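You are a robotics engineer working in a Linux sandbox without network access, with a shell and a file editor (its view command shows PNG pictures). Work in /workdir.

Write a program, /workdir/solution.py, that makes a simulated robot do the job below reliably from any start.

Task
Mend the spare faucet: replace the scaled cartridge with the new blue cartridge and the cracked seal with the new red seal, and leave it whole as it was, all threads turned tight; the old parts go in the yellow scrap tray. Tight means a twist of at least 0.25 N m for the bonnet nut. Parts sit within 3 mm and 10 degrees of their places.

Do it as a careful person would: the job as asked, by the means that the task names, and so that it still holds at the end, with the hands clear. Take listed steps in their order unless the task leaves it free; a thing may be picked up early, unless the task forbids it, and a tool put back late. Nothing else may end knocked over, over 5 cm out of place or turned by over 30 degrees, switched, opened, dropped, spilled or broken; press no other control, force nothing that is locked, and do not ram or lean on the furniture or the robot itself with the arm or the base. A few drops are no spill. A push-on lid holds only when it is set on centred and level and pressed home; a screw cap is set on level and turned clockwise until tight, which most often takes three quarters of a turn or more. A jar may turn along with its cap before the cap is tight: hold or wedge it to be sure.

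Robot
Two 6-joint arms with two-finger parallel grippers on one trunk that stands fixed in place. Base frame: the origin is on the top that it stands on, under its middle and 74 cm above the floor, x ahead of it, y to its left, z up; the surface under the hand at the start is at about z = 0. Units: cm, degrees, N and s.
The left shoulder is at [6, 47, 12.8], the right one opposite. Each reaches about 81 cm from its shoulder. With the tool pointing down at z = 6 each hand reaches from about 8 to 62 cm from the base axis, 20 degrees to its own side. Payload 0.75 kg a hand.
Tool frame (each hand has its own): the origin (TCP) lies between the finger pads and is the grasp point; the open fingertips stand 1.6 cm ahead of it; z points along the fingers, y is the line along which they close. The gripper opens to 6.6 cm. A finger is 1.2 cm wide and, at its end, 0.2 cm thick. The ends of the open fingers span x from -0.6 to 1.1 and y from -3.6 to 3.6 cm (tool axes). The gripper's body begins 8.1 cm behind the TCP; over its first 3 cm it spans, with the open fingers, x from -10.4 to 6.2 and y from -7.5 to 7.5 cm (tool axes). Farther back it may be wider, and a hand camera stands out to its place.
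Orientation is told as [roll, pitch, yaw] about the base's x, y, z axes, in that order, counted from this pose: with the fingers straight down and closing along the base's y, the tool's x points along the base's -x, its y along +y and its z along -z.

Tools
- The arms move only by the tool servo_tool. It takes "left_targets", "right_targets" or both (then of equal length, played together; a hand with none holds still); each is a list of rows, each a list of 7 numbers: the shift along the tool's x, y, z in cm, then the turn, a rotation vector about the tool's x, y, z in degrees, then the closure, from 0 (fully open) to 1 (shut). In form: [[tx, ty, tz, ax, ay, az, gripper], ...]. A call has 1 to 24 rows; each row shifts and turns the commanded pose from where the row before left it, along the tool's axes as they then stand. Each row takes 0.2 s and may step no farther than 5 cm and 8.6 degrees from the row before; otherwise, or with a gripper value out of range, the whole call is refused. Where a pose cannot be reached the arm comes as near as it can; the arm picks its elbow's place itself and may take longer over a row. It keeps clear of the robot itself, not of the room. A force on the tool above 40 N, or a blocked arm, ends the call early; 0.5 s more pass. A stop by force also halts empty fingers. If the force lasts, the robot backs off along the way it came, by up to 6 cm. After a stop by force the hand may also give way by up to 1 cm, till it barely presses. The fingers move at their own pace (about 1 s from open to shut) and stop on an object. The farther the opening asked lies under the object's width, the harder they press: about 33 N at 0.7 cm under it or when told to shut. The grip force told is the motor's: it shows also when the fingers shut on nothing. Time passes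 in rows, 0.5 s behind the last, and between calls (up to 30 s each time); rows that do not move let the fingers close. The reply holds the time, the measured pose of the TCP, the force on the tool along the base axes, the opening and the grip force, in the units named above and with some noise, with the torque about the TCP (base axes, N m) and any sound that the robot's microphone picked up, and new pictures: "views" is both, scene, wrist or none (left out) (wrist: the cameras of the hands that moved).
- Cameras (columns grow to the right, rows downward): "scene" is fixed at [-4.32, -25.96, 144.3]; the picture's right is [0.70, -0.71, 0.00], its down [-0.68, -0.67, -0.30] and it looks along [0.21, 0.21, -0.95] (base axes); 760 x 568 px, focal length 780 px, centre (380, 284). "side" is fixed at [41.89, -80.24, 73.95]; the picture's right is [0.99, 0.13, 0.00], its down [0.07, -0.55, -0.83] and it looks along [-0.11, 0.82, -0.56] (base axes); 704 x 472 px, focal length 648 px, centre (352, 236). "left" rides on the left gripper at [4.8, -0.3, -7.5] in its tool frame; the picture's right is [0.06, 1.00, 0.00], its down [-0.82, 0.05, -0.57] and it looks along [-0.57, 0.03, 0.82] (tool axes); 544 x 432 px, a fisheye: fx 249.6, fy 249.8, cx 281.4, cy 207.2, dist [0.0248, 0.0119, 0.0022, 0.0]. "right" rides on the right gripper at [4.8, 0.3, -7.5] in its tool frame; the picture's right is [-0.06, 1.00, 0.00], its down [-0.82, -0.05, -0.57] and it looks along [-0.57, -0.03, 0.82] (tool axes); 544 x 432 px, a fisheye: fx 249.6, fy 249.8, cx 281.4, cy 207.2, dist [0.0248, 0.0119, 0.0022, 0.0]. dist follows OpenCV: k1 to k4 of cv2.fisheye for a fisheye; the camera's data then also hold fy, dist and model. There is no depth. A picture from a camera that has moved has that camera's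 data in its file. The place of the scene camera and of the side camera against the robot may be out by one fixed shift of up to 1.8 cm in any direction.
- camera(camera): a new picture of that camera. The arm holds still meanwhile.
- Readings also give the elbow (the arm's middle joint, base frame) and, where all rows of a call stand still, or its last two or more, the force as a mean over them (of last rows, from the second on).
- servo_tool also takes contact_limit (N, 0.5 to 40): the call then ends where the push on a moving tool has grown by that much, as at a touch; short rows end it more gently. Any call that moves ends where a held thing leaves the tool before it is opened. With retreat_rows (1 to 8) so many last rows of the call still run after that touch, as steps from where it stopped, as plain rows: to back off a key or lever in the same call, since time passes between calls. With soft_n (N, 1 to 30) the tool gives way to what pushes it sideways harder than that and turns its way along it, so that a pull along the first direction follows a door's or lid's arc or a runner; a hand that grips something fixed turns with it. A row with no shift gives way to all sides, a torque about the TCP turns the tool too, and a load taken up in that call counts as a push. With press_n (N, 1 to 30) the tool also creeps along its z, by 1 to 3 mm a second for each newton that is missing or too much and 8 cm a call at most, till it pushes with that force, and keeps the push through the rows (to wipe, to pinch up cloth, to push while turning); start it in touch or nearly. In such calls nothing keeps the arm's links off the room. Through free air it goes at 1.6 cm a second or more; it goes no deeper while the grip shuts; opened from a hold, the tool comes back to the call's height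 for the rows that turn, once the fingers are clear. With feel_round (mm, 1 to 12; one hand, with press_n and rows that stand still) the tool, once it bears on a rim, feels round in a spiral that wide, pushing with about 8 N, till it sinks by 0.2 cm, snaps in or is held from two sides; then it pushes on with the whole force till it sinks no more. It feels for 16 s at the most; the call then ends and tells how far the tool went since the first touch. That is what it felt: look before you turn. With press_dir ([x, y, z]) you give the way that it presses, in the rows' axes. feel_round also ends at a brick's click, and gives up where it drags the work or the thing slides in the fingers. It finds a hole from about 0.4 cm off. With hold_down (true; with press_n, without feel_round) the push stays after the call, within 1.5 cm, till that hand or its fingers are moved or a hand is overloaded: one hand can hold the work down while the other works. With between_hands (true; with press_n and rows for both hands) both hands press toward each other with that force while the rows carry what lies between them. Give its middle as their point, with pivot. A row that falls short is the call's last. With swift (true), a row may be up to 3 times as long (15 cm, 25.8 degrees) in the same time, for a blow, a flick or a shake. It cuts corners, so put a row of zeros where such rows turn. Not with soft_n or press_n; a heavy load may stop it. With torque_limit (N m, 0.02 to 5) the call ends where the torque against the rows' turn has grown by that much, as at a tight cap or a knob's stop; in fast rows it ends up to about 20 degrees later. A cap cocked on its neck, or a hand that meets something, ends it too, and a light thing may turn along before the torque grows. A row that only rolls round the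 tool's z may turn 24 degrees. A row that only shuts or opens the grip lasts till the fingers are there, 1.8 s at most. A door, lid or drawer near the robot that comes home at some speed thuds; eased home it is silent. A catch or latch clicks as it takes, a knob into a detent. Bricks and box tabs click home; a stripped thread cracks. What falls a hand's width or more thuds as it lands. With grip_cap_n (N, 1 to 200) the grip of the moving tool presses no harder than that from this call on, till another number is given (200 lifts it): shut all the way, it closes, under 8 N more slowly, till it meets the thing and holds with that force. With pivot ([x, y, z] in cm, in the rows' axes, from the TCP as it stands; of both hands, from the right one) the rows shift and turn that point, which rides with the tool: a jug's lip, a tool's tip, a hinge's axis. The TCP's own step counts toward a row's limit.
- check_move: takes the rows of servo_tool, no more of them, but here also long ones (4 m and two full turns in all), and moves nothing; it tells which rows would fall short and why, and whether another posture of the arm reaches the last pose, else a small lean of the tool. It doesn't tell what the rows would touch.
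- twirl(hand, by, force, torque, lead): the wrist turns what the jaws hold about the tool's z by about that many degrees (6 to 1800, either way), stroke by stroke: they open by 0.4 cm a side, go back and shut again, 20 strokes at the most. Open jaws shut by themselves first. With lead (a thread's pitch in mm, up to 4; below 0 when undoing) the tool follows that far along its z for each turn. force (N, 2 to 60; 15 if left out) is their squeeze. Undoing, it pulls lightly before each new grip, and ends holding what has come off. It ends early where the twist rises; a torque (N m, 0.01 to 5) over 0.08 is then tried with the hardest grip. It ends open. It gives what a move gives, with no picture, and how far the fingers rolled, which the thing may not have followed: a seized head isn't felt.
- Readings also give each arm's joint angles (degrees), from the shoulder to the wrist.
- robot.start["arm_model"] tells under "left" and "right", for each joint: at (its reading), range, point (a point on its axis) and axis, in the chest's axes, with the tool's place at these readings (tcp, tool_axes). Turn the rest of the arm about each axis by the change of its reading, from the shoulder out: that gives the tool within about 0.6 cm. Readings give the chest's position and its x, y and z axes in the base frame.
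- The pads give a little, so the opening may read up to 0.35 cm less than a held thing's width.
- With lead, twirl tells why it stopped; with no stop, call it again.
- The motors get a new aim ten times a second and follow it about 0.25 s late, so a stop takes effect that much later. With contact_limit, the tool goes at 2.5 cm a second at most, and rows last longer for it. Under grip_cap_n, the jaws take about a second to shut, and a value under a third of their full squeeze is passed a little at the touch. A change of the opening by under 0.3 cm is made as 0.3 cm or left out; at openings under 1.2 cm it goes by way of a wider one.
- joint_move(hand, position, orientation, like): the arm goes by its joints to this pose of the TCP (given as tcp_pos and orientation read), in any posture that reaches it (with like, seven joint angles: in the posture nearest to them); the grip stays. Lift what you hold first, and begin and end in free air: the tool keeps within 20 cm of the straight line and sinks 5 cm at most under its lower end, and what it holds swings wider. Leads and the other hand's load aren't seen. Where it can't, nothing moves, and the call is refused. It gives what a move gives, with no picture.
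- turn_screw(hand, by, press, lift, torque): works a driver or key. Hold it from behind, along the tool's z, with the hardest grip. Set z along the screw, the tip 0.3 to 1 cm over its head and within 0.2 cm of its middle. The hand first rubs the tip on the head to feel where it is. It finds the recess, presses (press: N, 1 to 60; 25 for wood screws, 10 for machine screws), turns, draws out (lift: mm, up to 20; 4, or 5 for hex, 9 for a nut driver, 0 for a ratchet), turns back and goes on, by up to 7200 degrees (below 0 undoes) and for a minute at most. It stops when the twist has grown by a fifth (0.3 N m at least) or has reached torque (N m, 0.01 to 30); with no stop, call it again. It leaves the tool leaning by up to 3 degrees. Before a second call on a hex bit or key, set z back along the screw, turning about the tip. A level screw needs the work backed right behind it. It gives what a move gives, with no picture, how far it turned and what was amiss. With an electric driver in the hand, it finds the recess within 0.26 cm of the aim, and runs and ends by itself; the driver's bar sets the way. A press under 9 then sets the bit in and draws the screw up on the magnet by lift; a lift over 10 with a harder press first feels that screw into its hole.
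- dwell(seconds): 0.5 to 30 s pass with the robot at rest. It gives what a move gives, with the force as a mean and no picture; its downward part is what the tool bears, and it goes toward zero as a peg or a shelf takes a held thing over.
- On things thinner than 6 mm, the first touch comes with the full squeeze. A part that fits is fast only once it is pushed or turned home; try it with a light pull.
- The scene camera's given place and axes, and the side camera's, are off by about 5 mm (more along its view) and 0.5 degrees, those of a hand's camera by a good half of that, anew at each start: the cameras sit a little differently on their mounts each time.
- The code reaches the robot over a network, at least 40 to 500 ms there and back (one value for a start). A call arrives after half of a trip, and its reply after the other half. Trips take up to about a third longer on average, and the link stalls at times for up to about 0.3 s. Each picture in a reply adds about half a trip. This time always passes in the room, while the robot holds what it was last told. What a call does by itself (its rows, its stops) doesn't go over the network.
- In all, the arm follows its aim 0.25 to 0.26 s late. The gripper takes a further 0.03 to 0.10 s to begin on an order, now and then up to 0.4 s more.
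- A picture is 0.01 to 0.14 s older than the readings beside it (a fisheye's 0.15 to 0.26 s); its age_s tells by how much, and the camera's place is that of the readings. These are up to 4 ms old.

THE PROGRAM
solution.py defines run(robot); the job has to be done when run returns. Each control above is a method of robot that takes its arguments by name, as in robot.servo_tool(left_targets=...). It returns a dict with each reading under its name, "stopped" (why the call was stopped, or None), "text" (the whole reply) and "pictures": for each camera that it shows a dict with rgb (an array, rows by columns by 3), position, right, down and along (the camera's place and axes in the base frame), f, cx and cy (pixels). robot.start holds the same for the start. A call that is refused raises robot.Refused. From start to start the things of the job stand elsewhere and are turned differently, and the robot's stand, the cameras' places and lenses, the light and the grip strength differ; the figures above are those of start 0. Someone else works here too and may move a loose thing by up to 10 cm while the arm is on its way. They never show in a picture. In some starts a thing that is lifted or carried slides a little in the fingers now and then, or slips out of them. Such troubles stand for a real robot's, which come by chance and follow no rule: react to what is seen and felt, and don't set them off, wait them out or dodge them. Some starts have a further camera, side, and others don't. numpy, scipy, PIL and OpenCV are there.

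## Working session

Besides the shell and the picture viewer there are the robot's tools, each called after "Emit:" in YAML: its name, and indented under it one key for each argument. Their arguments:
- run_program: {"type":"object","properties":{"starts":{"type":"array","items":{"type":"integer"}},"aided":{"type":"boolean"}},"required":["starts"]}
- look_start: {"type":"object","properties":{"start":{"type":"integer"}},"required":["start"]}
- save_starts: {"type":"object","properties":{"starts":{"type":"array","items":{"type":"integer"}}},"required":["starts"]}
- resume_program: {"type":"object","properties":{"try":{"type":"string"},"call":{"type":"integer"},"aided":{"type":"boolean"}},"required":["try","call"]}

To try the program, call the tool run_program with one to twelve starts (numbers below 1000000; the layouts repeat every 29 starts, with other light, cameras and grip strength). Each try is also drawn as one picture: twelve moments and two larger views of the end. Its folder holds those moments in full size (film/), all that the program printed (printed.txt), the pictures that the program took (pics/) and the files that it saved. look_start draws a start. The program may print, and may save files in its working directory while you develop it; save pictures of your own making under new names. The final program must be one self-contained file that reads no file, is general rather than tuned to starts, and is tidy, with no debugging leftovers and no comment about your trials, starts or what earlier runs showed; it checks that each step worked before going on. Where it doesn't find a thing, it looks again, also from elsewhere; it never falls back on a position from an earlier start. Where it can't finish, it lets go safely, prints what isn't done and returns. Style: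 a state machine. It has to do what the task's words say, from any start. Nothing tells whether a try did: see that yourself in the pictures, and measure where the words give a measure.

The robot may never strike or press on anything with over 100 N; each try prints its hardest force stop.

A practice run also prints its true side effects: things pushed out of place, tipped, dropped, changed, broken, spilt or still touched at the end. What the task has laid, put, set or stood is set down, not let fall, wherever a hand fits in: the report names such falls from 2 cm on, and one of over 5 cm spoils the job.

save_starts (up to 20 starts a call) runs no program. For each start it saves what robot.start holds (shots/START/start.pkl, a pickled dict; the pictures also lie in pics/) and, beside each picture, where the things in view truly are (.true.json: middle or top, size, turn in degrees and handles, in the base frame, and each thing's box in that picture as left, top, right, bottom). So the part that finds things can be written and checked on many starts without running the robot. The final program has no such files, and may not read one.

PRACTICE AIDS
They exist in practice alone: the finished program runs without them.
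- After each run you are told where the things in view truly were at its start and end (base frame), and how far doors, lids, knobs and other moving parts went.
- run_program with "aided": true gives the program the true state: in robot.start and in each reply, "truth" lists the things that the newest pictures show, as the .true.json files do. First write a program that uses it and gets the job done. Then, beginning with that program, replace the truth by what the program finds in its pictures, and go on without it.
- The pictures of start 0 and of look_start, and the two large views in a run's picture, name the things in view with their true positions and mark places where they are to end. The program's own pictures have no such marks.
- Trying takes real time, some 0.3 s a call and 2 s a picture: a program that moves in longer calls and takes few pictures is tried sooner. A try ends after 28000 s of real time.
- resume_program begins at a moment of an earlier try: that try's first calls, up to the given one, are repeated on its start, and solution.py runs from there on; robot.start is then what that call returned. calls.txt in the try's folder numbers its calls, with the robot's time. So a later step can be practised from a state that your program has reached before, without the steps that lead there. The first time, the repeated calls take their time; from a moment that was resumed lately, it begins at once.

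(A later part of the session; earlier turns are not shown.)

```bash
cd /workdir && cat src/e_bench.py; cat dev_head.py dev_tail.py
```

```text
# ---------------------------------------------------------------- what is known about the things

PEGS = vec([-4, 24, 1.7], [-4, -24, 1.7])
TRAY_INSIDE = (-4.5, 4.5, -6.0, 6.0, 0.4)
PAD = vec(0.3, 0, 0.8)
TIP = FINGER[1] * [1, 0, 1]


def blueness(red, green, blue):
    return (blue - np.maximum(red, 0.5 * (red + green))) / (blue + 30)


def redness(red, green, blue):
    return (red - green - np.abs(green - blue)) / (red + 30)


def inside(box, X, margin=0.0):
    return (np.minimum(X[..., 0] - box[0], box[1] - X[..., 0]) > margin) & (np.minimum(X[..., 1] - box[2], box[3] - X[..., 1]) > margin)


class Part:
    """A thing of the job. `where` is "faucet", "hand", "loose" or None while it is not found, and `pose` counts
    from the faucet, the tool or the work frame accordingly. The point `pad` of the tool takes it `hold` above its
    foot, where it is `width` wide. It must be centred over the faucet from the height `entry` down, has gone in
    when its foot is under `sunk`, and is home at `seat`."""

    def __init__(self, name, solid, width=0.0, hold=0.0, seat=0.0, sunk=0.0, entry=0.0, symmetry=0, tint=None, pad=PAD, squeeze=200):
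        self.name, self.solid, self.width, self.hold, self.pad, self.squeeze = name, solid, width, hold, pad, squeeze
        self.seat, self.sunk, self.entry, self.symmetry, self.tint = seat, sunk, entry, symmetry, tint
        self.points = solid.edges[np.unique(np.round(solid.edges[:, :3] / 0.8), axis=0, return_index=True)[1], :3]
        self.height, self.radius = solid.edges[:, 2].max(), level_length(solid.edges[0])
        self.opening = float(np.clip(width + 1.4, 3.4, FULL_OPEN))
        self.where, self.pose = (None, None) if tint or not seat else ("faucet", upright(z=seat))

    def bulk(self, carrier=upright()):
        return Solid(bulk=self.solid.bulk).moved(carrier @ self.pose)

    def grasp(self, heading, lean):
        """A tool pose in the part's own frame."""
        R = attitude(heading, lean)
        return Pose(UP * self.hold - R @ self.pad, R)

    def stance(self):
        """How it stands on a level top: the lever tips onto its handle."""
        return Pose(vec(0, 0, 0.28), rot_y(-11)) if self.solid is LEVER else upright()


class Bench:
    """Keeps the places of the faucet and the parts, and finds them in views."""

    def __init__(self):
        self.faucet, self.nudge = upright(), np.zeros(3)
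        self.lever = Part("lever", LEVER, 2.8, 1.3, 14.6, 15.3, 15.95, symmetry=360)
        self.dome = Part("dome", DOME, 5.2, 2.5, 9.9, 10.6, 13.0)
        self.nut = Part("bonnet nut", NUT, 4.4, 1.45, 10.3, 11.15, 12.7)
        self.old_seal = Part("cracked seal", SEAL, 2.9, 0.08, 12.27, pad=TIP - [0.15, 0, 0], squeeze=10)
        self.old_cartridge = Part("scaled cartridge", CARTRIDGE, 0.9, 6.6, 8.45, symmetry=90)
        self.cartridge = Part("new cartridge", CARTRIDGE, 0.9, 6.6, 8.45, 8.85, 11.3, symmetry=90, tint=blueness)
        self.seal = Part("new seal", SEAL, 2.9, 0.2, 12.27, 12.7, 13.4, tint=redness, pad=vec(0.45, 0, 1.3), squeeze=10)
        self.tray = Part("tray", TRAY, symmetry=180)
        self.parts = [self.lever, self.dome, self.nut, self.old_seal, self.old_cartridge, self.cartridge, self.seal, self.tray]

    def at(self, where, but=None):
        return [part for part in self.parts if part.where == where and part is not but]

    def axis(self):
        """The faucet's pose as the last close view showed it."""
        return self.faucet.plus(self.nudge)

    def pose_of(self, part):
        return self.axis() @ part.pose if part.where == "faucet" else part.pose

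    def column(self):
        return sum((part.solid.moved(part.pose) for part in self.at("faucet")), BODY)

    def top(self):
        return self.column().edges[:, 2].max()

    def loose_bulk(self, but=None):
        return sum((part.bulk() for part in self.at("loose", but) if part is not self.tray), Solid())

    def faucet_bulk(self, but=None):
        body = Solid(bulk=BODY.bulk + [lambda X: (np.abs(X - [-1.5, 0, 2.2]) < [8.4, 7.4, 1.4]).all(-1)])
        return sum((part.bulk(self.axis()) for part in self.at("faucet", but)), body.moved(self.axis()))

    def obstacles(self, but=None):
        """Points on everything that stands up from the board."""
        pegs = [peg + 0.6 * UP for peg in PEGS if not (but and but.where == "loose" and level_length(peg - but.pose.p) < 1.2)]
        points = [self.faucet.place(np.vstack([BODY.edges[::29, :3], SLAB_RIM[0][::2]])), *pegs]
        return np.vstack(points + [self.pose_of(part).place(part.points) for part in self.at("faucet", but) + self.at("loose", but)])

    def in_tray(self, p, margin=0.0):
        return self.tray.pose is not None and inside(TRAY_INSIDE, self.tray.pose.local(p), margin)

    def ground(self, p, part):
        """The height of what the part would stand on here."""
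        if part is not self.tray and inside(SLAB, self.faucet.local(p)):
            return SLAB[4]
        if part is not self.tray and self.in_tray(p):
            return self.tray.pose.p[2] + TRAY_INSIDE[4]
        if part is self.seal and level_length(PEGS - p).min() < 1.2:
            return PEGS[0, 2]
        return BOARD[4] * inside(BOARD, p)

    def board_spots(self, sign):
        spots = grid(np.arange(-9, 13.1, 1.5), sign * np.arange(10, 27.1, 1.4), [BOARD[4]])
        return [p for p in spots if not self.in_tray(p, -1) and not inside(SLAB, self.faucet.local(p))]

    def tray_spots(self):
        return list(self.tray.pose.place(grid(np.arange(-2, 2.1, 1.0), np.arange(-3.5, 3.6, 1.0), [TRAY_INSIDE[4]])))

    # ---- sighting things that are about where they were

    def sight_faucet(self, view, cover=Solid()):
        """Tells whether the faucet shows where the landmarks put it; else it is looked for all round."""
        pose, share = fit_solid(view, self.column(), self.faucet, doubt_of([0.15, 0.15, 0.12], [0.1, 0.1, 0.4]), cover)
        shift, slab_seen = pose.p - self.faucet.p, view.marks[1:].sum() > 20
        dbg("  faucet %.2f" % share, self.faucet.p[:2], "%.1f" % self.faucet.yaw, "shift", shift, truth_faucet())  # DEV
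        if share > 0.33:
            self.nudge = shift * (0.5 if slab_seen else 1.0)
        elif not slab_seen:
            faucet, quality = find_slab(view, self.faucet)
            dbg("  SLAB search", faucet.p, faucet.yaw, quality)  # DEV
            if quality > 0.25:
                self.faucet, self.nudge = faucet, np.zeros(3)
            return False
        return True

    def sight_loose(self, view, part, slack=0.5):
        cover = self.loose_bulk(part) + self.faucet_bulk()
        turn = vec(0.3, 0.3, 4.0) if part.pose.tilt < 5 else vec(1.5, 1.5, 4.0)
        pose, share = fit_solid(view, part.solid, part.pose, doubt_of([slack, slack, 0.2], turn), cover)
        dbg("  loose", part.name, "%.2f" % share, pose.p, "%.0f/%.0f" % (pose.yaw, pose.tilt), "moved", pose.p - part.pose.p, truth_part(part))  # DEV
        if share > 0.33:
            part.pose = pose
        return share > 0.33

    def sight_held(self, view, arm):
        part, tool = arm.held, arm.pose()
        doubt = doubt_of([0.12, 0.05, 0.12], [0.8, 2.0, 1.0], part.pose.p - part.pad)
        cover = Solid(bulk=self.faucet_bulk().bulk).moved(tool.inverse())
        pose, share = fit_solid(view.posed(arm.mount), part.solid, part.pose, doubt, cover)
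        if share < 0.5:
            slid = fit_solid(view.posed(arm.mount), part.solid, part.pose, doubt * [4, 1, 4, 1, 5, 2], cover)
            pose, share = slid if slid[1] > share + 0.08 else (pose, share)
        dbg("  held", part.name, "%.2f" % share, (tool @ pose).p, "tilt %.1f" % (tool @ pose).tilt, "slid", pose.p - part.pose.p, truth_part(part))  # DEV
        if share > 0.28:
            part.pose = pose

    def sight_lug(self, view, pose):
        """Seen from the side, how much more clearly a cartridge's lug shows along the pose's x than against it."""
        cover = self.faucet_bulk() + Solid(bulk=CARTRIDGE.bulk).moved(pose)
        doubt = doubt_of([0.02] * 3, [0.1, 0.1, 1.5])
        along, against = (scan_solid(view, LUG, pose @ upright(yaw=yaw), doubt, cover, 200)[1] for yaw in (0, 180))
        dbg("  lug %.2f %.2f yaw %.0f" % (along, against, pose.yaw), truth_part(self.cartridge))  # DEV
        return along - against

    def gauge(self, view, part, low, high, cover=Solid(), slack=1.0):
        """The height of a part's foot on the faucet's axis, and how well it shows there."""
        axis, cover = self.axis(), cover + self.faucet_bulk(part)
        doubt = doubt_of([0.06 * slack, 0.06 * slack, 0.2], [slack, slack, 1.5 * slack])
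        fits = [fit_solid(view, part.solid, axis @ upright(z=z), doubt, cover) for z in np.arange(low, high + 0.3, 0.6)]
        pose, share = max(fits, key=lambda fit: fit[1])
        dbg("  gauge", part.name, "%.2f" % share, axis.local(pose.p), "tilt %.1f" % pose.tilt, truth_part(part))  # DEV
        return axis.local(pose.p)[2], share

    # ---- searching

    def stances(self, part, p, fallen):
        """The ways a part may stand, or lie, with its middle over p."""
        p = vec(p[0], p[1], self.ground(p, part))
        if fallen:
            turns = [rot_z(yaw) @ rot_y(90) for yaw in range(0, 360, 15)]
            return [Pose(p + part.radius * UP - R[:, 2] * min(part.height / 2, 2.0), R) for R in turns]
        return [upright(*p, yaw) @ part.stance() for yaw in range(0, part.symmetry or 1, 15)]

    def tinted_spots(self, views, part):
        """Where small patches of the part's colour show in the views, the clearest first."""
        xs, ys, window = np.arange(-32, 22, 0.4), np.arange(-72, 34, 0.4), np.ones((13, 13), np.uint8)
        cells, total = grid(xs, ys, [2.3]).reshape(len(xs), len(ys), 3), 0
        for view in views:
            tint = np.maximum(part.tint(*cv2.split(view.soft)) - 0.03, 0) * view.clear
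            strength = sample(tint, view.project(cells))
            total = total + cv2.GaussianBlur(strength, (0, 0), 3.0) - 3 * cv2.GaussianBlur(strength, (0, 0), 12.0)
        peaks = (total == cv2.dilate(total, window)) & (total > 0.008) & inside((-32, BOARD[1] + 1, -48, 14), cells)
        dbg("  spots", part.name, np.sort(total[peaks])[::-1][:4], cells[peaks][np.argsort(-total[peaks])[:1]], truth_part(part))  # DEV
        return list(cells[peaks][np.argsort(-total[peaks])[:3]])

    def search(self, view, part, centre, radius):
        """Tries the part all round a place; returns the best pose and the share of its edges seen there."""
        cover, doubt = self.loose_bulk(part) + self.faucet_bulk(), doubt_of([0.9, 0.9, 0.2], [0.3, 0.3, 6.0])
        around, fits = grid(*[np.arange(-12, 12.1, 2.0)] * 2, [0]), [(upright(*centre), 0.0)]
        for fallen in (False, True)[:1 + (part.height > part.radius and part.solid is not LEVER)]:
            poses = [pose for shift in around[level_length(around) <= radius] for pose in self.stances(part, centre + shift, fallen)]
            poses = [pose for pose in poses if not any(test(pose.place(part.points)).any() for test in cover.bulk)]
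            scans = sorted((scan_solid(view, part.solid, pose, doubt, cover, 400) for pose in poses), key=lambda scan: -scan[1])
            fits += [fit_solid(view, part.solid, pose, doubt_of([0.3, 0.3, 0.2], [0.3, 0.3, 5.0]), cover) for pose, _ in scans[:6]]
            dbg("  SEARCH", part.name, radius, fallen, *["%.2f %s %.0f" % (s, p.p, p.yaw) for p, s in sorted(fits[-6:], key=lambda f: -f[1])[:2]], truth_part(part))  # DEV
            if max(share for _, share in fits) > 0.55:
                break
        return max(fits, key=lambda fit: fit[1])

    def sight_tray(self, view, anew=False):
        """Tells whether the tray shows; with `anew` it is first looked for all round by its colour."""
        if anew:
            pose, quality = find_tray(view)
            dbg("  TRAY", pose.p, pose.yaw, quality)  # DEV
            if quality < 0.3:
                return False
            self.tray.where, self.tray.pose = "loose", pose.at_height(self.ground(pose.p, self.tray))
        return self.sight_loose(view, self.tray) or anew
import pickle, time, traceback, sys, os, builtins  # DEV
LOG, DBG, NCALL, TRUE, FRAME = [], [], [0], {}, [np.zeros(3)]  # DEV
np.set_printoptions(precision=2, suppress=True, linewidth=220)  # DEV
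START = int(os.getcwd().split("start")[-1].split("_")[0]) if "runs" in os.getcwd() else 0  # DEV
def dbg(*a):  # DEV
    if not DBG: DBG.append(open("dbg.txt", "w") if "runs" in os.getcwd() else sys.stdout)  # DEV
    builtins.print(*a, file=DBG[0], flush=True)  # DEV
def learn(r):  # DEV
    things = [t for t in r.get("truth") or [] if "centre" in t]  # DEV
    if not TRUE and things: FRAME[0] = np.array([*[t for t in things if t["name"] == "faucet dome"][0]["centre"][:2], 0.0])  # DEV
    for t in TRUE.values(): t["new"] = False  # DEV
    for t in things: TRUE[t["name"]] = dict(t, c=np.array(t["centre"]) - FRAME[0], new=True)  # DEV
def truth_faucet():  # DEV
    b = TRUE.get("spare faucet body")  # DEV
    return "T %s %d" % ((b["c"] + rot_z(b["yaw"] + 90) @ [1.5, 0, 0])[:2], b["yaw"] + 90) if b else ""  # DEV
def truth_part(part):  # DEV
    key = {"new cartridge": "blue cart", "new seal": "red seal"}.get(part.name, part.name)  # DEV
    for n, t in TRUE.items():  # DEV
        if key in n:  # DEV
            p = t["c"] - rot_z(t["yaw"] + 90) @ [0.15 * ("cart" in n) - 3.15 * ("lever" in n), 0, 0]; p[2] = t["foot_top_z"][0]  # DEV
            return "T%s %s %d/%d" % ("" if t["new"] else "(old)", p, wrap(t["yaw"] + 90), t["tilt"])  # DEV
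    return ""  # DEV
def logged(arm, rows, options):  # DEV
    r = arm.reply; NCALL[0] += 1  # DEV
    if r.get("pictures"): learn(r)  # DEV
    LOG.append(("call", arm.side, rows, options, {k: v for k, v in r.items() if k != "pictures"}, tuple(arm.pose())))  # DEV
    text = [l[:170] for l in r["text"].split("\n") if ("out of reach" in l or not l.startswith(("left_", "right_", "chest", "t:", "stops so far", "left joints", "right joints")))]  # DEV
    if text: dbg("   TEXT #%d" % NCALL[0], text)  # DEV
def logged_picture(arm, r):  # DEV
    NCALL[0] += 1; learn(r); return r  # DEV
def logged_look(arm, view, picture):  # DEV
    b = arm.bench  # DEV
    LOG.append(("look", arm.side, picture, dict(n=NCALL[0], t=arm.reply["t"], w=arm.width, camera=tuple(view.pose), mount=tuple(arm.mount), faucet=tuple(b.faucet), marks=view.marks, truth=copy.deepcopy(TRUE), parts={p.name: (p.where, p.pose and tuple(p.pose)) for p in b.parts})))  # DEV
def note(tag, arm):  # DEV
    pose = arm.pose(); r = arm.reply; s = arm.side  # DEV
    dbg("==", tag, "t", r["t"], "#%d" % NCALL[0], s[0], pose.p, "h%d l%d" % (pose.yaw, 180 - pose.tilt), "w", arm.width, "F", r[s + "_wrist_force"], r[s + "_ft_torque"][2])  # DEV
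    LOG.append(("note", tag))  # DEV
def dump(robot):  # DEV
    pickle.dump((robot.start, LOG), open("log.pkl", "wb"))  # DEV
def entered(job, state):
    dbg("######", state, job.visits[state], "t", max([h.reply["t"] for h in job.hands.values()], default=0), "#%d" % NCALL[0])
    LOG.append(("note", "state " + state))
def torque_test(hand):
    if START % 2: return
    hand.regrip_nut(0)
    for k in range(9):
        hand.send([[0, 0, 0, 0, 0, 2.5, 1.0]] + hand.still(2))
        note("torque %d roll %.1f" % (k, hand.rolled()), hand)
        if level_length(hand.pose().p - hand.bench.axis().p) > 0.55: break
    hand.renew(hand.look())
_run = run
def run(robot):
    learn(robot.start)
    try:
        _run(robot)
    except Exception:
        dbg(traceback.format_exc()); print(traceback.format_exc()[-200:])
    dump(robot)
```

```bash
cd /workdir && cat src/a_base.py src/b_solids.py
```

```text
"""Mends the spare faucet: strips it, scraps the old seal and cartridge, fits the new ones and builds it up again.

The hand cameras find everything by fitting the parts' known shapes to picture edges. Lengths are in cm."""
import copy
import re
from collections import Counter, namedtuple

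import cv2
import numpy as np
from scipy.spatial import cKDTree

UP = np.array([0.0, 0.0, 1.0])
FULL_OPEN = 6.6


class Trouble(Exception):
    """A step did not work out."""


# ---------------------------------------------------------------- geometry

def vec(*values):
    return np.array(values, float)


def rot(v):
    return cv2.Rodrigues(np.asarray(v, float))[0]


def rot_vector(R):
    return cv2.Rodrigues(np.ascontiguousarray(R))[0].ravel()


def rot_y(degrees):
    return rot([0, np.radians(degrees), 0])


def rot_z(degrees):
    return rot([0, 0, np.radians(degrees)])


def nearest_rotation(M):
    u, _, v = np.linalg.svd(M)
    return u @ v


def unit(v):
    return v / (np.linalg.norm(v, axis=-1, keepdims=True) + 1e-9)


def wrap(degrees, period=360):
    return (degrees + period / 2) % period - period / 2


def bearing(v):
    return np.degrees(np.arctan2(v[1], v[0]))


def level_length(v):
    return np.hypot(v[..., 0], v[..., 1])


def grid(*axes):
    return np.stack(np.meshgrid(*axes, indexing="ij"), -1).reshape(-1, len(axes)).astype(float)


def attitude(heading, lean=0.0):
    """Tool axes: fingers down, their tips swung by `lean` toward `heading`, the jaws closing level."""
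    return rot_z(heading) @ rot_y(-lean) @ np.diag([-1.0, 1.0, -1.0])


class Pose(namedtuple("Pose", "p R")):
    """A position and three axes."""

    def __matmul__(self, other):
        return Pose(self.place(other.p), self.R @ other.R)

    def inverse(self):
        return Pose(-self.p @ self.R, self.R.T)

    def place(self, points):
        return points @ self.R.T + self.p

    def local(self, points):
        return (points - self.p) @ self.R

    def plus(self, shift):
        return Pose(self.p + shift, self.R)

    def changed(self, change):
        return Pose(self.p + change[:3], rot(change[3:]) @ self.R)

    def change_from(self, other):
        return np.r_[self.p - other.p, rot_vector(self.R @ other.R.T)]

    def at_height(self, z):
        return Pose(vec(self.p[0], self.p[1], z), self.R)

    def back(self, distance):
        return self.plus(-distance * self.R[:, 2])

    @property
    def yaw(self):
        return bearing(self.R[:, 1]) - 90

    @property
    def tilt(self):
        return np.degrees(np.arccos(np.clip(self.R[2, 2], -1, 1)))


def upright(x=0.0, y=0.0, z=0.0, yaw=0.0):
    return Pose(vec(x, y, z), rot_z(yaw))


def read_pose(reply, side):
    roll, pitch, yaw = reply[side + "_orientation"]
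    return Pose(vec(*reply[side + "_tcp_pos"]), rot_z(yaw) @ rot_y(pitch) @ rot([np.radians(roll), 0, 0]) @ attitude(0))


class Kinematics:
    """The arm's six turning joints, as robot.start describes them."""
    JOINTS = [0, 1, 3, 4, 5, 6]

    def __init__(self, start, side):
        model = start["arm_model"][side]
        chest = np.array(start["chest position"])
        self.home = np.radians(model["at"])[self.JOINTS]
        self.limits = np.radians(model["range"])[self.JOINTS]
        self.points = np.array(model["point"])[self.JOINTS] + chest
        self.axes = unit(np.array(model["axis"])[self.JOINTS])
        self.tool = Pose(np.array(model["tcp"]) + chest, nearest_rotation(np.array(model["tool_axes"]).T))

    def forward(self, q):
        """The tool's pose and its Jacobian."""
        R, t, axes, points = np.eye(3), np.zeros(3), np.empty((6, 3)), np.empty((6, 3))
        for i in range(6):
            axes[i], points[i] = R @ self.axes[i], R @ self.points[i] + t
            R = R @ rot(self.axes[i] * (q[i] - self.home[i]))
            t = points[i] - R @ self.points[i]
        pose = Pose(t, R) @ self.tool
        return pose, np.vstack([np.cross(axes, pose.p - points).T, axes.T])

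    def inverse(self, pose, q):
        """Joint angles near q for a pose, and by how much they miss it."""
        q, scale = np.array(q, float), vec(1, 1, 1, 20, 20, 20)
        for _ in range(30):
            now, J = self.forward(q)
            miss, J = scale * pose.change_from(now), scale[:, None] * J
            if np.abs(miss).max() < 2e-3:
                break
            step = np.linalg.solve(J.T @ J + 0.3 * np.eye(6), J.T @ miss)
            q += step * min(1.0, 0.4 / np.abs(step).max())
            q[2] = max(q[2], np.radians(14))
        return q, np.linalg.norm(miss)


# ---------------------------------------------------------------- pictures

def sample(image, uv):
    """Bilinear values of a picture at pixel positions of any shape; zero outside it."""
    flat = uv.reshape(-1, 2)
    table = np.zeros((-(-max(len(flat), 1) // 1024) * 1024, 2), np.float32)
    table[:len(flat)] = np.clip(flat, -9, 9999)
    out = cv2.remap(image, table.reshape(-1, 1024, 2), None, cv2.INTER_LINEAR)
    return out.reshape(-1, *image.shape[2:])[:len(flat)].reshape(*uv.shape[:-1], *image.shape[2:])


def profiles(image, uv, normal, steps):
    return sample(image, uv[:, None] + steps[None, :, None] * normal[:, None])


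def peak_centre(strength, steps):
    """Where along each profile its strongest rise lies, to a fraction of a pixel."""
    top = np.maximum(strength - 0.4 * strength.max(1, keepdims=True), 0) * (strength > 0)
    return (top * steps).sum(1) / (top.sum(1) + 1e-6)


# One finger's corners in the tool frame, y counted outward from its pad: back, tip, tip, pad's edge.
FINGER = np.array([[1.108, 1.6, -0.501], [0.876, 0.0, 1.614], [-0.161, 0.0, 1.617], [-0.722, 0.052, -1.141]])


class View:
    """One picture, the maps drawn from it, and its camera (axes: right, down, along)."""

    def __init__(self, picture):
        axes = np.array([picture["right"], picture["down"], picture["along"]], float).T
        self.pose = Pose(vec(*picture["position"]), nearest_rotation(axes))
        self.focal = vec(picture["f"], picture.get("fy", picture["f"]))
        self.centre = vec(picture["cx"], picture["cy"]) - 0.5
        self.dist = picture.get("dist")
        self.rgb = np.asarray(picture["rgb"], np.float32)
        self.crisp, self.soft = (cv2.GaussianBlur(self.rgb, (0, 0), blur) for blur in (0.7, 1.0))
        red, green, blue = cv2.split(self.soft)
        self.value = np.maximum(np.maximum(red, green), blue)
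        self.warmth = (red - blue) / (red + blue + 20)
        level = np.percentile(self.value[::6, ::6], 85)
        dark = (self.value < 22) | ((self.value < 0.3 * level) & (self.warmth < 0.25))
        self.lit = 1 - cv2.dilate(dark.astype(np.uint8), np.ones((5, 5), np.uint8)).astype(np.float32)
        gx, gy = (cv2.Sobel(self.soft, -1, *way, scale=0.125) for way in ((1, 0), (0, 1)))
        xx, yy, xy = (cv2.GaussianBlur((a * b).sum(-1), (0, 0), 0.8) for a, b in ((gx, gx), (gy, gy), (gx, gy)))
        self.noise = max(1.0, 1.5 * float(np.sqrt(np.percentile((xx + yy)[::4, ::4], 55))))
        self.grain = np.dstack([xx - yy, 2 * xy]) / (xx + yy + (1.5 * self.noise) ** 2)[..., None]
        self.clear = np.ones_like(self.value)

    def posed(self, pose):
        """The same picture, with the camera's pose given in another frame."""
        other = copy.copy(self)
        other.pose = pose
        return other

    def mask_hand(self, mount, width):
        """Leaves out the fingers and the dark corners; `mount` is the camera's pose in the tool frame."""
        cv2.circle(self.clear, tuple(int(v) for v in self.centre), 480, 0.0, 400)
        for sign in (-1, 1):
            back, tip, heel, root = self.posed(mount).project((FINGER + [0, width / 2, 0]) * [1, sign, 1])
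            shape = np.int32([back, tip, heel, root, 5 * root - 4 * heel, back + [600 * sign, 600], back + [600 * sign, 0]])
            cv2.fillPoly(self.clear, [shape], 0.0)
            cv2.polylines(self.clear, [shape], True, 0.0, 6)

    def _bend(self, angle):
        k, a = self.dist, angle * angle
        return 1 + a * (k[0] + a * (k[1] + a * (k[2] + a * k[3])))

    def project(self, points):
        X = self.pose.local(points)
        if self.dist is None:
            return X[..., :2] / np.maximum(X[..., 2:], 1e-3) * self.focal + self.centre
        radius = level_length(X) + 1e-9
        angle = np.arctan2(radius, X[..., 2])
        return X[..., :2] * (angle * self._bend(angle) / radius)[..., None] * self.focal + self.centre

    def at_height(self, uv, z):
        """Where the rays through these pixels meet a level plane."""
        m = (np.asarray(uv, float) - self.centre) / self.focal
        radius = np.linalg.norm(m, axis=-1, keepdims=True) + 1e-9
        angle = np.arctan(radius)
        for _ in range(0 if self.dist is None else 8):
            angle = radius / self._bend(angle)
        rays = np.concatenate([m * np.sin(angle) / radius, np.cos(angle)], -1) @ self.pose.R.T
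        return self.pose.p + rays * (z - self.pose.p[2]) / np.minimum(rays[..., 2:], -1e-3)

    def slope(self, points):
        """Pixels of the points, and how they move for each cm of shift."""
        uv = self.project(points)
        return uv, np.stack([self.project(points + 1e-3 * e) - uv for e in np.eye(3)], -1) * 1e3

    def edge_frame(self, points, tangents, outward):
        """Pixels of edge points, their outward normals in the picture, and how far they move along these per cm."""
        uv, slope = self.slope(points)
        along = unit(np.einsum("nij,nj->ni", slope, tangents))
        normal = np.c_[along[:, 1], -along[:, 0]]
        normal *= np.where(np.einsum("ni,nij,nj->n", normal, slope, outward) < 0, -1, 1)[:, None]
        return uv, normal, np.einsum("ni,nij->nj", normal, slope)


def fit_mount(view, width):
    """For a view posed in the tool frame: the camera position at which the fingers' outline fits, and how well."""
    points, tangents, outward = [], [], []
    for sign in (-1, 1):
        corner = (FINGER + [0, width / 2, 0]) * [1, sign, 1]
        for a, b, t, out in ((1, 0, np.linspace(0.12, 1, 14), [1, 0, 1]), (1, 2, np.linspace(0.2, 0.8, 8), [0, -sign, 0]),
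                             (2, 3, np.linspace(0.08, 1, 14), [0, -sign, 0])):
            points.append(corner[a] + t[:, None] * (corner[b] - corner[a]))
            tangents.append(np.tile(corner[b] - corner[a], (len(t), 1)))
            outward.append(np.tile(out, (len(t), 1)))
    points, tangents, outward = np.vstack(points), np.vstack(tangents), np.vstack(outward)
    normal, (uv, slope) = view.edge_frame(points, tangents, outward)[1], view.slope(points)
    span = np.arange(-0.8, 0.81, 0.08)
    shifts = grid(span, span, span[::2])
    moved = uv + (shifts @ slope.reshape(-1, 3).T).reshape(len(shifts), -1, 2)
    level = np.log(view.value + 15)
    inner = sample(level, moved - 2.5 * normal)
    score = np.clip(sample(level, moved + 2.5 * normal) - inner, -0.3, 0.7).sum(1) - 0.5 * inner.sum(1)
    shift, steps = shifts[score.argmax()], np.arange(-4, 4.1, 0.5)
    for scale in (2.0, 0.8, 0.8):
        uv, normal, gain = view.edge_frame(points + shift, tangents, outward)
        grey = profiles(view.rgb, uv, normal, steps).mean(-1)
        miss = peak_centre(grey[:, 2:] - grey[:, :-2], steps[1:-1])
        weight = np.clip((grey[:, -3:] - grey[:, :3]).mean(1) / 25, 0, 1) ** 2 / (1 + (miss / scale) ** 2)
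        shift = shift + np.linalg.solve(gain.T @ (gain * weight[:, None]) + np.eye(3), gain.T @ (weight * miss))
    return view.pose.p - shift, weight.mean()


# ---------------------------------------------------------------- solids and their edges

class Solid:
    """A rigid shape. Each row of `edges` is a point, its tangent, the normals of the two faces that meet
    there and 1 for a crease; `bulk` holds tests that tell which points lie inside."""

    def __init__(self, edges=np.zeros((0, 13)), bulk=()):
        self.edges, self.bulk = edges, list(bulk)

    def __add__(self, other):
        return Solid(np.vstack([self.edges, other.edges]), self.bulk + other.bulk)

    def moved(self, pose):
        edges = self.edges.copy()
        edges[:, :12] = (edges[:, :12].reshape(-1, 3) @ pose.R.T).reshape(-1, 12)
        edges[:, :3] += pose.p
        return Solid(edges, [lambda X, test=test: test(pose.local(X)) for test in self.bulk])

    def hides(self, points, eye):
        ray = (eye - points)[:, None]
        X = points[:, None] + np.hstack([unit(ray) * (0.12 * 1.33 ** np.arange(12))[:, None], ray * np.linspace(0.2, 0.8, 10)[:, None]])
        return np.any([np.zeros(len(X), bool)] + [test(X).any(1) for test in self.bulk], 0)

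    def outline(self, eye):
        """The rows of `edges` that show from `eye`."""
        ray = eye - self.edges[:, :3]
        one, other = (ray * self.edges[:, 6:9]).sum(1) > 0, (ray * self.edges[:, 9:12]).sum(1) > 0
        rows = self.edges[(one != other) | (one & (self.edges[:, 12] > 0))]
        return rows[~self.hides(rows[:, :3], eye)]


def turned(*profile, spacing=0.2):
    """A solid about z. The profile runs up the outside and in over the top: (radius, height, crease)."""
    r, z, crease = np.array(profile, float).T
    faces = np.vstack([[0, -1], unit(np.c_[np.diff(z), -np.diff(r)])])
    angle = np.arange(48) * np.pi / 24

    def ring(radial, axial, by=0.0):
        return np.c_[radial * np.cos(angle + by), radial * np.sin(angle + by), np.full(48, axial)]

    rows = []
    for k in range(len(r) - 1):
        rim = np.c_[ring(r[k], z[k]), ring(1, 0, np.pi / 2), ring(*faces[k]), ring(*faces[k + 1]), np.full(48, crease[k])]
        rows.append(rim[::1 if r[k] > 1.15 else 2])
        count = round((z[k + 1] - z[k]) / spacing) if r[k + 1] > 0 else 0
        for t in (np.arange(count) + 0.5) / max(count, 1):
            rows.append(np.c_[ring(r[k] + t * (r[k + 1] - r[k]), z[k] + t * (z[k + 1] - z[k])),
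                              ring(-faces[k + 1, 1], faces[k + 1, 0]), ring(*faces[k + 1], -np.pi / 48),
                              ring(*faces[k + 1], np.pi / 48), np.zeros(48)])
    top = z.argmax() + 1
    return Solid(np.vstack(rows), [lambda X: level_length(X) < np.interp(X[..., 2], z[:top], r[:top], 0, 0) - 0.04])


def block(x0, x1, y0, y1, z0, z1, spacing=0.2):
    middle, half = vec(x0 + x1, y0 + y1, z0 + z1) / 2, vec(x1 - x0, y1 - y0, z1 - z0) / 2
    axes, rows = np.eye(3), []
    for k in range(3):
        count = max(round(2 * half[k] / spacing), 1)
        for t in (2 * np.arange(count) + 1) / count - 1:
            rows += [[*middle + half * (t * axes[k] + a + b), *axes[k], *a, *b, 1]
                     for a in (axes[k - 1], -axes[k - 1]) for b in (axes[k - 2], -axes[k - 2])]
    return Solid(np.array(rows), [lambda X: (np.abs(X - middle) < half - 0.04).all(-1)])


def doubt_of(shift, turn, arm=np.zeros(3)):
    """The square root of a pose's covariance: it may be off by these cm and degrees, and it turns
    about a point from which `arm` leads to its origin."""
    root = np.diag(np.r_[shift, np.radians(turn)])
    root[:3, 3:] = np.cross(root[3:, 3:], arm).T
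    return root


def seen_edges(view, solid, pose, cover):
    """The solid's edge points that show in the view, counted from its origin, and their tangents."""
    rows = solid.outline(pose.local(view.pose.p))
    points = pose.place(rows[:, :3])
    clear = (sample(view.clear, view.project(points)) > 0.5) & ~cover.hides(points, view.pose.p)
    return points[clear] - pose.p, rows[clear, 3:6] @ pose.R.T


DRAWS = np.vstack([np.zeros(6), np.random.RandomState(0).randn(3000, 6)])


def scan_solid(view, solid, pose, doubt, cover=Solid(), count=2000):
    """Tries poses within the doubt; returns the one whose edges best run along the picture's, and how well."""
    points, tangents = seen_edges(view, solid, pose, cover)
    if len(points) < 20:
        return pose, 0.0
    pick = np.linspace(0, len(points) - 1, min(len(points), 140)).astype(int)
    uv, slope = view.slope(pose.p + points[pick])
    along = unit(np.einsum("nij,nj->ni", slope, tangents[pick]))
    across = np.c_[along[:, 1] ** 2 - along[:, 0] ** 2, -2 * along[:, 0] * along[:, 1]]
    slope = np.concatenate([slope, np.cross(points[pick, None], slope)], -1).reshape(-1, 6) @ doubt
    draws = 1.2 * DRAWS[:count]
    for narrow in (0.3, 0.1, 0.0):
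        moved = uv + (draws @ slope.T).reshape(len(draws), -1, 2)
        score = np.einsum("knc,nc->k", sample(view.grain, moved), across) / (len(pick) + 10)
        best = np.argsort(0.004 * (draws ** 2).sum(1) - score)[:count // 100]
        draws = (draws[best, None] + narrow * DRAWS[:30]).reshape(-1, 6)
    return pose.changed(doubt @ draws[0]), float(score[best[0]])


def fit_solid(view, solid, pose, doubt, cover=Solid(), start=None):
    """The pose near the given one at which the solid's edges fit best, and the share of them that is seen there."""
    given, prior = pose, np.linalg.inv(doubt @ doubt.T)
    pose = start or scan_solid(view, solid, pose, doubt, cover)[0]
    for reach in (3.5, 2.5, 1.8, 1.5):
        points, tangents = seen_edges(view, solid, pose, cover)
        if len(points) < 20:
            return given, 0.0
        uv, normal, gain = view.edge_frame(points + pose.p, tangents, np.cross(tangents, view.pose.p - pose.p))
        steps = np.arange(-reach - 1.5, reach + 1.6, 0.5)
        colour = profiles(view.crisp, uv, normal, steps)
        rise = np.linalg.norm(colour[:, 2:] - colour[:, :-2], axis=-1)
        left, here, right = rise[:, :-2], rise[:, 1:-1], rise[:, 2:]
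        peaks = (here >= left) * (here > right) * here / (here + 3 * view.noise)
        best = np.arange(len(uv)), (peaks * np.exp(-0.5 * (steps[2:-2] / reach) ** 2)).argmax(1)
        found = steps[2:-2][best[1]] + 0.25 * np.clip((right - left)[best] / ((2 * here - left - right)[best] + 1e-6), -1, 1)
        trust = np.clip(2.5 * peaks[best] - 0.6, 0, 1)
        J, change, step = np.c_[gain, np.cross(points, gain)], pose.change_from(given), np.zeros(6)
        for _ in range(4):
            miss = found - J @ step
            weight = 0.3 * trust / (1 + (miss / (0.6 * reach)) ** 2) ** 2
            step = np.linalg.solve(J.T @ (J * weight[:, None]) + prior, J.T @ (weight * found) - prior @ change)
        pose = pose.changed(step)
    return pose, float((trust * (np.abs(miss) < 0.8)).sum() / (len(miss) + 10))


# Each shape stands on its origin. The cartridge's lug points along x, the spout and the lever's handle against it.
NUT = turned((2.27, 0, 1), (2.27, 2.7, 1), (1.14, 2.7, 1), (1.14, 0, 0))
DOME = turned((2.64, 0, 1), (2.64, 3.42, 0), (1.81, 4.21, 0), (1.24, 4.21, 1), (1.24, 0, 0))
SEAL = turned((1.51, 0, 1), (1.51, 0.4, 1), (1.03, 0.4, 1), (1.03, 0, 0))
LEVER = turned((1.48, 0, 1), (1.48, 2.1, 0), (1.21, 2.4, 1), (0, 2.4, 0)) + block(-7.8, -0.9, -0.9, 0.9, 1.54, 2.17)
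CARTRIDGE = (turned((1.51, 0, 1), (1.51, 3.79, 1), (0, 3.79, 0)) + turned((0.96, 3.79, 1), (0.96, 4.93, 1), (0, 4.93, 0))
             + block(-0.45, 0.45, -0.45, 0.45, 4.93, 7.5, spacing=0.11))
LUG = block(1.4, 1.81, -0.28, 0.28, 2.05, 3.04, spacing=0.1)
BODY = (turned((3.39, 3.7, 1), (3.39, 4.0, 1), (0, 4.0, 0)) + turned((2.64, 4.0, 1), (2.64, 9.89, 1), (0, 9.89, 0))
        + turned((1.86, 9.89, 1), (1.86, 11.27, 1), (1.56, 11.27, 1), (1.56, 0, 0))
        + turned((1.15, 2.0, 0), (1.15, 9.02, 1), (0, 9.02, 0)).moved(Pose(vec(0, 0, 6.56), rot_y(-79.2))))
TRAY = block(-5, 5, -6.5, 6.5, 0, 2.5)
```

```bash
cd /workdir && cat src/c_board.py; for s in 6 26 20; do echo "--- $s"; grep -E "== (stop|tight|torque|not tight)" runs/008_start$s/dbg.txt; done
```

```text
# ---------------------------------------------------------------- the board and the faucet's slab as landmarks
# The work frame is the board's, with its origin on the table under the faucet's place.
# Boxes are (x from, x to, y from, y to, top).

BOARD = (-11.45, 15.43, -29.0, 29.0, 0.87)
SLAB = (-9.98, 7.0, -7.48, 7.48, 3.67)
COLUMN = (-2.8, 2.8, -2.8, 2.8, 14.0)
SPOUT = (-9.0, 0.0, -1.3, 1.3, 9.4)


def box_rim(box, spacing):
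    """Points along a box's top edges, with their outward normals."""
    x0, x1, y0, y1, top = box
    corners = np.array([[x0, y0, top], [x1, y0, top], [x1, y1, top], [x0, y1, top]])
    points, normals = [], []
    for a, b in zip(corners, np.roll(corners, -1, 0)):
        length = np.linalg.norm(b - a)
        t = np.linspace(0.6, length - 0.6, int(length / spacing))[:, None] / length
        points.append(a + t * (b - a))
        normals.append(np.tile(np.cross(b - a, UP) / length, (len(t), 1)))
    return np.vstack(points), np.vstack(normals)


BOARD_RIM, SLAB_RIM = box_rim(BOARD, 0.6), box_rim(SLAB, 0.35)


def behind_box(box, points, eye, foot=0.0, margin=0.4):
    ray = eye - points
    ray = np.where(np.abs(ray) < 1e-6, 1e-6, ray)
    a = (vec(box[0] - margin, box[2] - margin, foot) - points) / ray
    b = (vec(box[1] + margin, box[3] + margin, box[4] + margin / 2) - points) / ray
    enter, leave = np.minimum(a, b).max(-1), np.maximum(a, b).min(-1)
    return (enter < leave) & (leave > 0)


def landmark_edges(eye, faucet, cover=Solid()):
    """Edges seen from `eye`: points, normals that leave the wood, and 0 for the board's outline,
    1 for the slab against the wood, 2 for the slab's top against its own side."""
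    points, normals = BOARD_RIM[0].copy(), BOARD_RIM[1]
    points[((eye - points) * normals).sum(1) > 0, 2] = -0.04
    seen = ~behind_box(SLAB, faucet.local(points), faucet.local(eye))
    top, out = faucet.place(SLAB_RIM[0]), SLAB_RIM[1] @ faucet.R.T
    facing = ((eye - top) * out).sum(1) / (eye[2] - SLAB[4])
    ground = top + (top - eye) * (SLAB[4] - BOARD[4]) / (eye[2] - SLAB[4])
    clear = ((facing < -0.02) & (ground[:, 0] > BOARD[0] + 0.4) & (ground[:, 0] < BOARD[1] - 0.4)) | (facing > 0.15)
    top[facing > 0, 2] += 0.11
    kind = np.r_[np.zeros(seen.sum()), np.where(facing[clear] > 0, 2, 1)]
    points, normals = np.vstack([points[seen], top[clear]]), np.vstack([normals[seen], -out[clear]])
    sight = faucet.local(points), faucet.local(eye)
    free = ~behind_box(COLUMN, *sight, 0, 0.2) & ~behind_box(SPOUT, *sight, 6, 0.2) & ~cover.hides(points, eye)
    return points[free], normals[free], kind[free]


def contrast(view, shade, inner, outer):
    """How much stronger a shade is at the inner pixels than at the outer ones: the mean along the last axis, 1 at most."""
    maps = np.dstack([shade, view.lit * view.clear])
    inner, outer = sample(maps, inner), sample(maps, outer)
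    return (np.clip((inner[..., 0] - outer[..., 0]) / 0.15, -1, 1) * inner[..., 1] * outer[..., 1]).mean(-1)


def place_outline(view, shade, points, normals, placings):
    """The pose, near one of the placings (x, y, yaw), at which an outline best bounds a shade, and how well."""
    def pixels(X):
        flat = (X[:, 0] + 1j * X[:, 1]) * np.exp(1j * np.radians(placings[:, 2:])) + placings[:, :1] + 1j * placings[:, 1:2]
        return view.project(np.dstack([flat.real, flat.imag, np.broadcast_to(X[:, 2], flat.shape)]))

    for margin in (1.5, 0.9, 0.5):
        score = contrast(view, shade, pixels(points - margin * normals), pixels(points + margin * normals))
        best = placings[score > score.max() - 0.01]
        best = best[np.linalg.norm(best - best.mean(0), axis=1).argmin()]
        placings = best + margin * grid(*[np.linspace(-1.2, 1.2, 11)] * 3) * [1, 1, 60 / level_length(points).max()]
    return upright(best[0], best[1], 0, best[2]), score.max()


def find_board(view):
    """The work frame as a fixed camera sees it."""
    points, normals = np.vstack([BOARD_RIM[0], SLAB_RIM[0]])[::6], np.vstack([BOARD_RIM[1], -SLAB_RIM[1]])[::6]
    return place_outline(view, view.warmth, points, normals, grid(np.arange(15, 55, 1.5), np.arange(-30, 30, 1.5), np.arange(-20, 21, 5)))


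def find_slab(view, faucet):
    """The faucet's pose, looked for widely about the given one."""
    placings = vec(*faucet.p[:2], faucet.yaw) + grid(np.arange(-12, 12.1, 1.2), np.arange(-12, 12.1, 1.2), np.arange(-32, 33, 8))
    return place_outline(view, view.warmth, SLAB_RIM[0][::4], -SLAB_RIM[1][::4], placings)


def find_tray(view):
    _, green, blue = cv2.split(view.soft)
    placings = grid(np.arange(-14, 18, 1.2), np.arange(-6, 42, 1.2), np.arange(-90, 90, 15))
    return place_outline(view, 0.6 * (green - blue) / (green + blue + 20), *box_rim((-4.8, 4.8, -6.3, 6.3, 2.8), 1.0), placings)


def turned_to_landmarks(view, faucet):
    """The view's pose, turned by up to ten degrees about each axis so that the wood's outline fits."""
    points, normals, kind = landmark_edges(view.pose.p, faucet)
    points, normals = points[kind < 2][::3], normals[kind < 2][::3]
    normal, (uv, slope) = view.edge_frame(points, np.cross(normals, UP), normals)[1], view.slope(points)
    slope = np.cross(slope, (points - view.pose.p)[:, None])
    turns = np.radians(grid(*[np.arange(-10.5, 10.6, 1.5)] * 3))
    moved = uv + (turns @ slope.reshape(-1, 3).T).reshape(len(turns), -1, 2)
    return view.pose.changed(np.r_[0, 0, 0, turns[contrast(view, view.warmth, moved - 6 * normal, moved + 6 * normal).argmax()]])


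def trace_landmarks(view, uv, normal, kind, reach):
    """How far along its normal each edge is seen from its pixel, and whether it is seen at all."""
    steps = np.arange(-reach - 5, reach + 5.1)
    warmth, lit = profiles(view.warmth, uv, normal, steps), profiles(view.lit, uv, normal, steps) > 0.99
    shade = -0.4 * np.log(profiles(view.soft, uv, normal, steps)[..., 2] + 15)
    level = np.where(kind[:, None] == 2, shade, warmth)
    lit |= (kind[:, None] == 2) & lit[:, -1:]
    drop = (level[:, 3:-7] + level[:, 2:-8] - level[:, 7:-3] - level[:, 8:-2]) / 2
    drop *= lit[:, 1:-9] & lit[:, 5:-5] & lit[:, 9:-1]
    best = (np.minimum(drop, 0.25) + 0.2 * drop - 0.02 * np.abs(steps[5:-5]) / reach).argmax(1)
    offset = steps[5:-5][best]
    fine = np.arange(-5, 5.1, 0.5)
    colour = profiles(view.rgb, uv + offset[:, None] * normal, normal, fine)
    ground = colour[:, -3:, 0].sum(1) / (colour[:, -3:, 2].sum(1) + 1)
    level = np.where(kind[:, None] == 0, colour[..., 0] - ground[:, None] * colour[..., 2], -colour[..., 2])
    offset = offset + peak_centre((level[:, :-2] - level[:, 2:]) * np.exp(-fine[1:-1] ** 2 / 32), fine[1:-1])
    return offset, (drop[np.arange(len(drop)), best] > 0.06) & (sample(view.clear, uv) > 0.5)


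def fit_landmarks(view, spread, faucet, cover=Solid()):
    """Fits the camera's pose, whose covariance is `spread`, and the faucet's to the landmarks. Returns both poses,
    what the picture tells about the first (inverse covariance) and how many points of each kind fit."""
    given, stood = view.pose, faucet
    prior = np.diag(np.r_[np.zeros(6), 1 / vec(0.2, 0.2, np.radians(1.0)) ** 2])
    own = np.zeros((9, 9))
    own[:6, :6] = np.linalg.inv(spread)
    view = view.posed(turned_to_landmarks(view, faucet) if np.diag(spread)[3:].max() > np.radians(2.2) ** 2 else given)
    for reach in (12, 6, 3):
        points, normals, kind = landmark_edges(view.pose.p, faucet, cover)
        uv, normal, gain = view.edge_frame(points, np.cross(normals, UP), normals)
        offset, seen = trace_landmarks(view, uv, normal, kind, reach)
        points, normal, gain, kind = points[seen], normal[seen], gain[seen], kind[seen]
        found, on_slab, loose = uv[seen] + offset[seen, None] * normal, kind[:, None] > 0, faucet.local(points)
        J = np.c_[-gain, np.cross(gain, points - view.pose.p), on_slab * np.c_[gain[:, :2], np.cross(points - faucet.p, gain)[:, 2]]]
        for scale in reach / vec(2, 3, 4):
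            miss = ((found - view.project(np.where(on_slab, faucet.place(loose), points))) * normal).sum(1)
            weight = np.where(kind == 0, 0.3, 0.15) / (1 + (miss / max(scale, 1.0)) ** 2) ** 2
            told, moved = J.T @ (J * weight[:, None]) + prior, faucet.change_from(stood)[[0, 1, 5]]
            step = np.linalg.solve(told + own, J.T @ (weight * miss) - (prior + own) @ np.r_[view.pose.change_from(given), moved])
            view.pose, faucet = view.pose.changed(step[:6]), faucet.changed(vec(*step[6:8], 0, 0, 0, step[8]))
    told = told[:6, :6] - told[:6, 6:] @ np.linalg.solve(told[6:, 6:], told[6:, :6])
    return view.pose, faucet, told, np.bincount(kind[np.abs(miss) < 1.2].astype(int), minlength=3)
--- 6
== stop t 388.5 #263 l [-0.03  0.27 12.74] h-110 l0 w 4.3 F [-0.5, 2.6, 0.9] -0.38
== tight t 395.8 #269 l [-0.09  0.   12.28] h-50 l0 w 4.3 F [-0.4, 1.5, 0.0] -0.01
== torque 0 roll 0.0 t 402.4 #275 l [-0.23  0.15 12.25] h-49 l0 w 4.28 F [-1.2, 1.3, -6.2] 0.33
== torque 1 roll -1.4 t 403.6 #276 l [-0.25  0.17 12.26] h-51 l0 w 4.3 F [-1.0, 0.7, -4.6] 0.54
== torque 2 roll -3.0 t 404.8 #277 l [-0.25  0.17 12.26] h-52 l0 w 4.3 F [1.5, -5.1, -0.5] 0.69
== torque 3 roll -5.6 t 406.0 #278 l [-0.25  0.17 12.27] h-55 l0 w 4.33 F [2.1, -5.6, -0.1] 0.7
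== torque 4 roll -7.9 t 407.1 #279 l [-0.25  0.18 12.28] h-57 l0 w 4.35 F [1.7, -5.8, 0.7] 0.65
== torque 5 roll -10.6 t 408.3 #280 l [-0.25  0.22 12.29] h-60 l0 w 4.38 F [0.1, -0.8, -0.5] 0.67
== torque 6 roll -13.3 t 409.5 #281 l [-0.29  0.29 12.3 ] h-63 l0 w 4.4 F [-3.5, 3.1, -1.4] 0.66
== torque 7 roll -17.9 t 410.7 #282 l [-0.29  0.46 12.3 ] h-67 l1 w 4.33 F [-3.9, 7.3, -1.2] 0.32
== torque 8 roll -20.3 t 411.9 #283 l [-0.31  0.53 12.3 ] h-69 l1 w 4.3 F [-3.0, 7.0, -0.7] 0.28
--- 26
== stop t 533.5 #319 l [-0.    0.24 12.55] h-135 l0 w 4.29 F [1.5, -4.4, 1.7] 0.0
== not tight t 543.6 #323 l [ 0.03  0.25 12.57] h-76 l0 w 4.29 F [6.4, -13.2, 8.5] 0.4
== stop t 550.9 #327 l [ 0.02  0.15 12.49] h-264 l0 w 4.3 F [2.5, -2.9, -0.1] -0.48
== tight t 558.3 #331 l [ 0.    0.23 12.47] h-63 l0 w 4.38 F [3.9, -7.6, 4.8] -0.03
== torque 0 roll 0.0 t 564.6 #335 l [ 0.04  0.24 12.46] h-63 l0 w 4.37 F [-3.9, 5.7, -0.1] 0.36
== torque 1 roll -1.0 t 565.9 #336 l [ 0.01  0.25 12.45] h-64 l0 w 4.37 F [-1.7, 1.8, 0.3] 0.6
== torque 2 roll -3.6 t 567.3 #337 l [-0.    0.35 12.45] h-66 l0 w 4.39 F [1.4, -5.7, 5.6] 0.62
== torque 3 roll -5.6 t 568.7 #338 l [-0.01  0.39 12.44] h-68 l0 w 4.39 F [1.3, -5.8, 6.2] 0.69
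== torque 4 roll -10.3 t 570.1 #339 l [-0.02  0.54 12.46] h-73 l0 w 4.35 F [-3.9, 6.2, 3.2] 0.37
== torque 5 roll -12.5 t 571.5 #340 l [-0.02  0.6  12.46] h-75 l0 w 4.32 F [-3.0, 5.6, 2.6] 0.41
== torque 6 roll -14.6 t 573.0 #341 l [ 0.    0.67 12.46] h-77 l0 w 4.29 F [-2.1, 0.9, 5.3] 0.43
== torque 7 roll -16.7 t 574.4 #342 l [ 0.02  0.72 12.45] h-79 l0 w 4.28 F [1.5, -2.6, 9.2] 0.49
== torque 8 roll -18.6 t 575.8 #343 l [ 0.03  0.8  12.47] h-81 l0 w 4.26 F [-7.4, 14.8, -0.3] 0.58
--- 20
== stop t 401.3 #238 l [-0.04  0.23 12.84] h-202 l0 w 4.29 F [-6.8, 14.7, -0.6] -0.48
== tight t 407.7 #242 l [-0.07  0.18 12.82] h-64 l0 w 4.41 F [-6.4, 14.0, -0.4] -0.05
== torque 0 roll 0.2 t 413.1 #246 l [-0.12  0.23 12.74] h-63 l0 w 4.39 F [3.9, -10.4, 3.7] 0.38
== torque 1 roll -1.4 t 414.2 #247 l [-0.14  0.28 12.74] h-65 l0 w 4.41 F [-0.1, -0.1, 0.8] 0.54
== torque 2 roll -3.8 t 415.4 #248 l [-0.14  0.35 12.75] h-67 l0 w 4.41 F [-3.4, 5.9, -0.3] 0.56
== torque 3 roll -7.6 t 416.6 #249 l [-0.13  0.48 12.73] h-71 l0 w 4.35 F [-4.3, 6.7, 0.8] 0.32
== torque 4 roll -10.0 t 417.8 #250 l [-0.13  0.56 12.77] h-73 l0 w 4.31 F [-2.4, 5.5, 2.5] 0.35
== torque 5 roll -11.9 t 419.0 #251 l [-0.12  0.59 12.76] h-75 l0 w 4.29 F [-3.8, 5.7, 2.8] 0.42
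== torque 6 roll -13.9 t 420.1 #252 l [-0.11  0.65 12.77] h-77 l0 w 4.28 F [-2.6, 3.8, 2.9] 0.58
```

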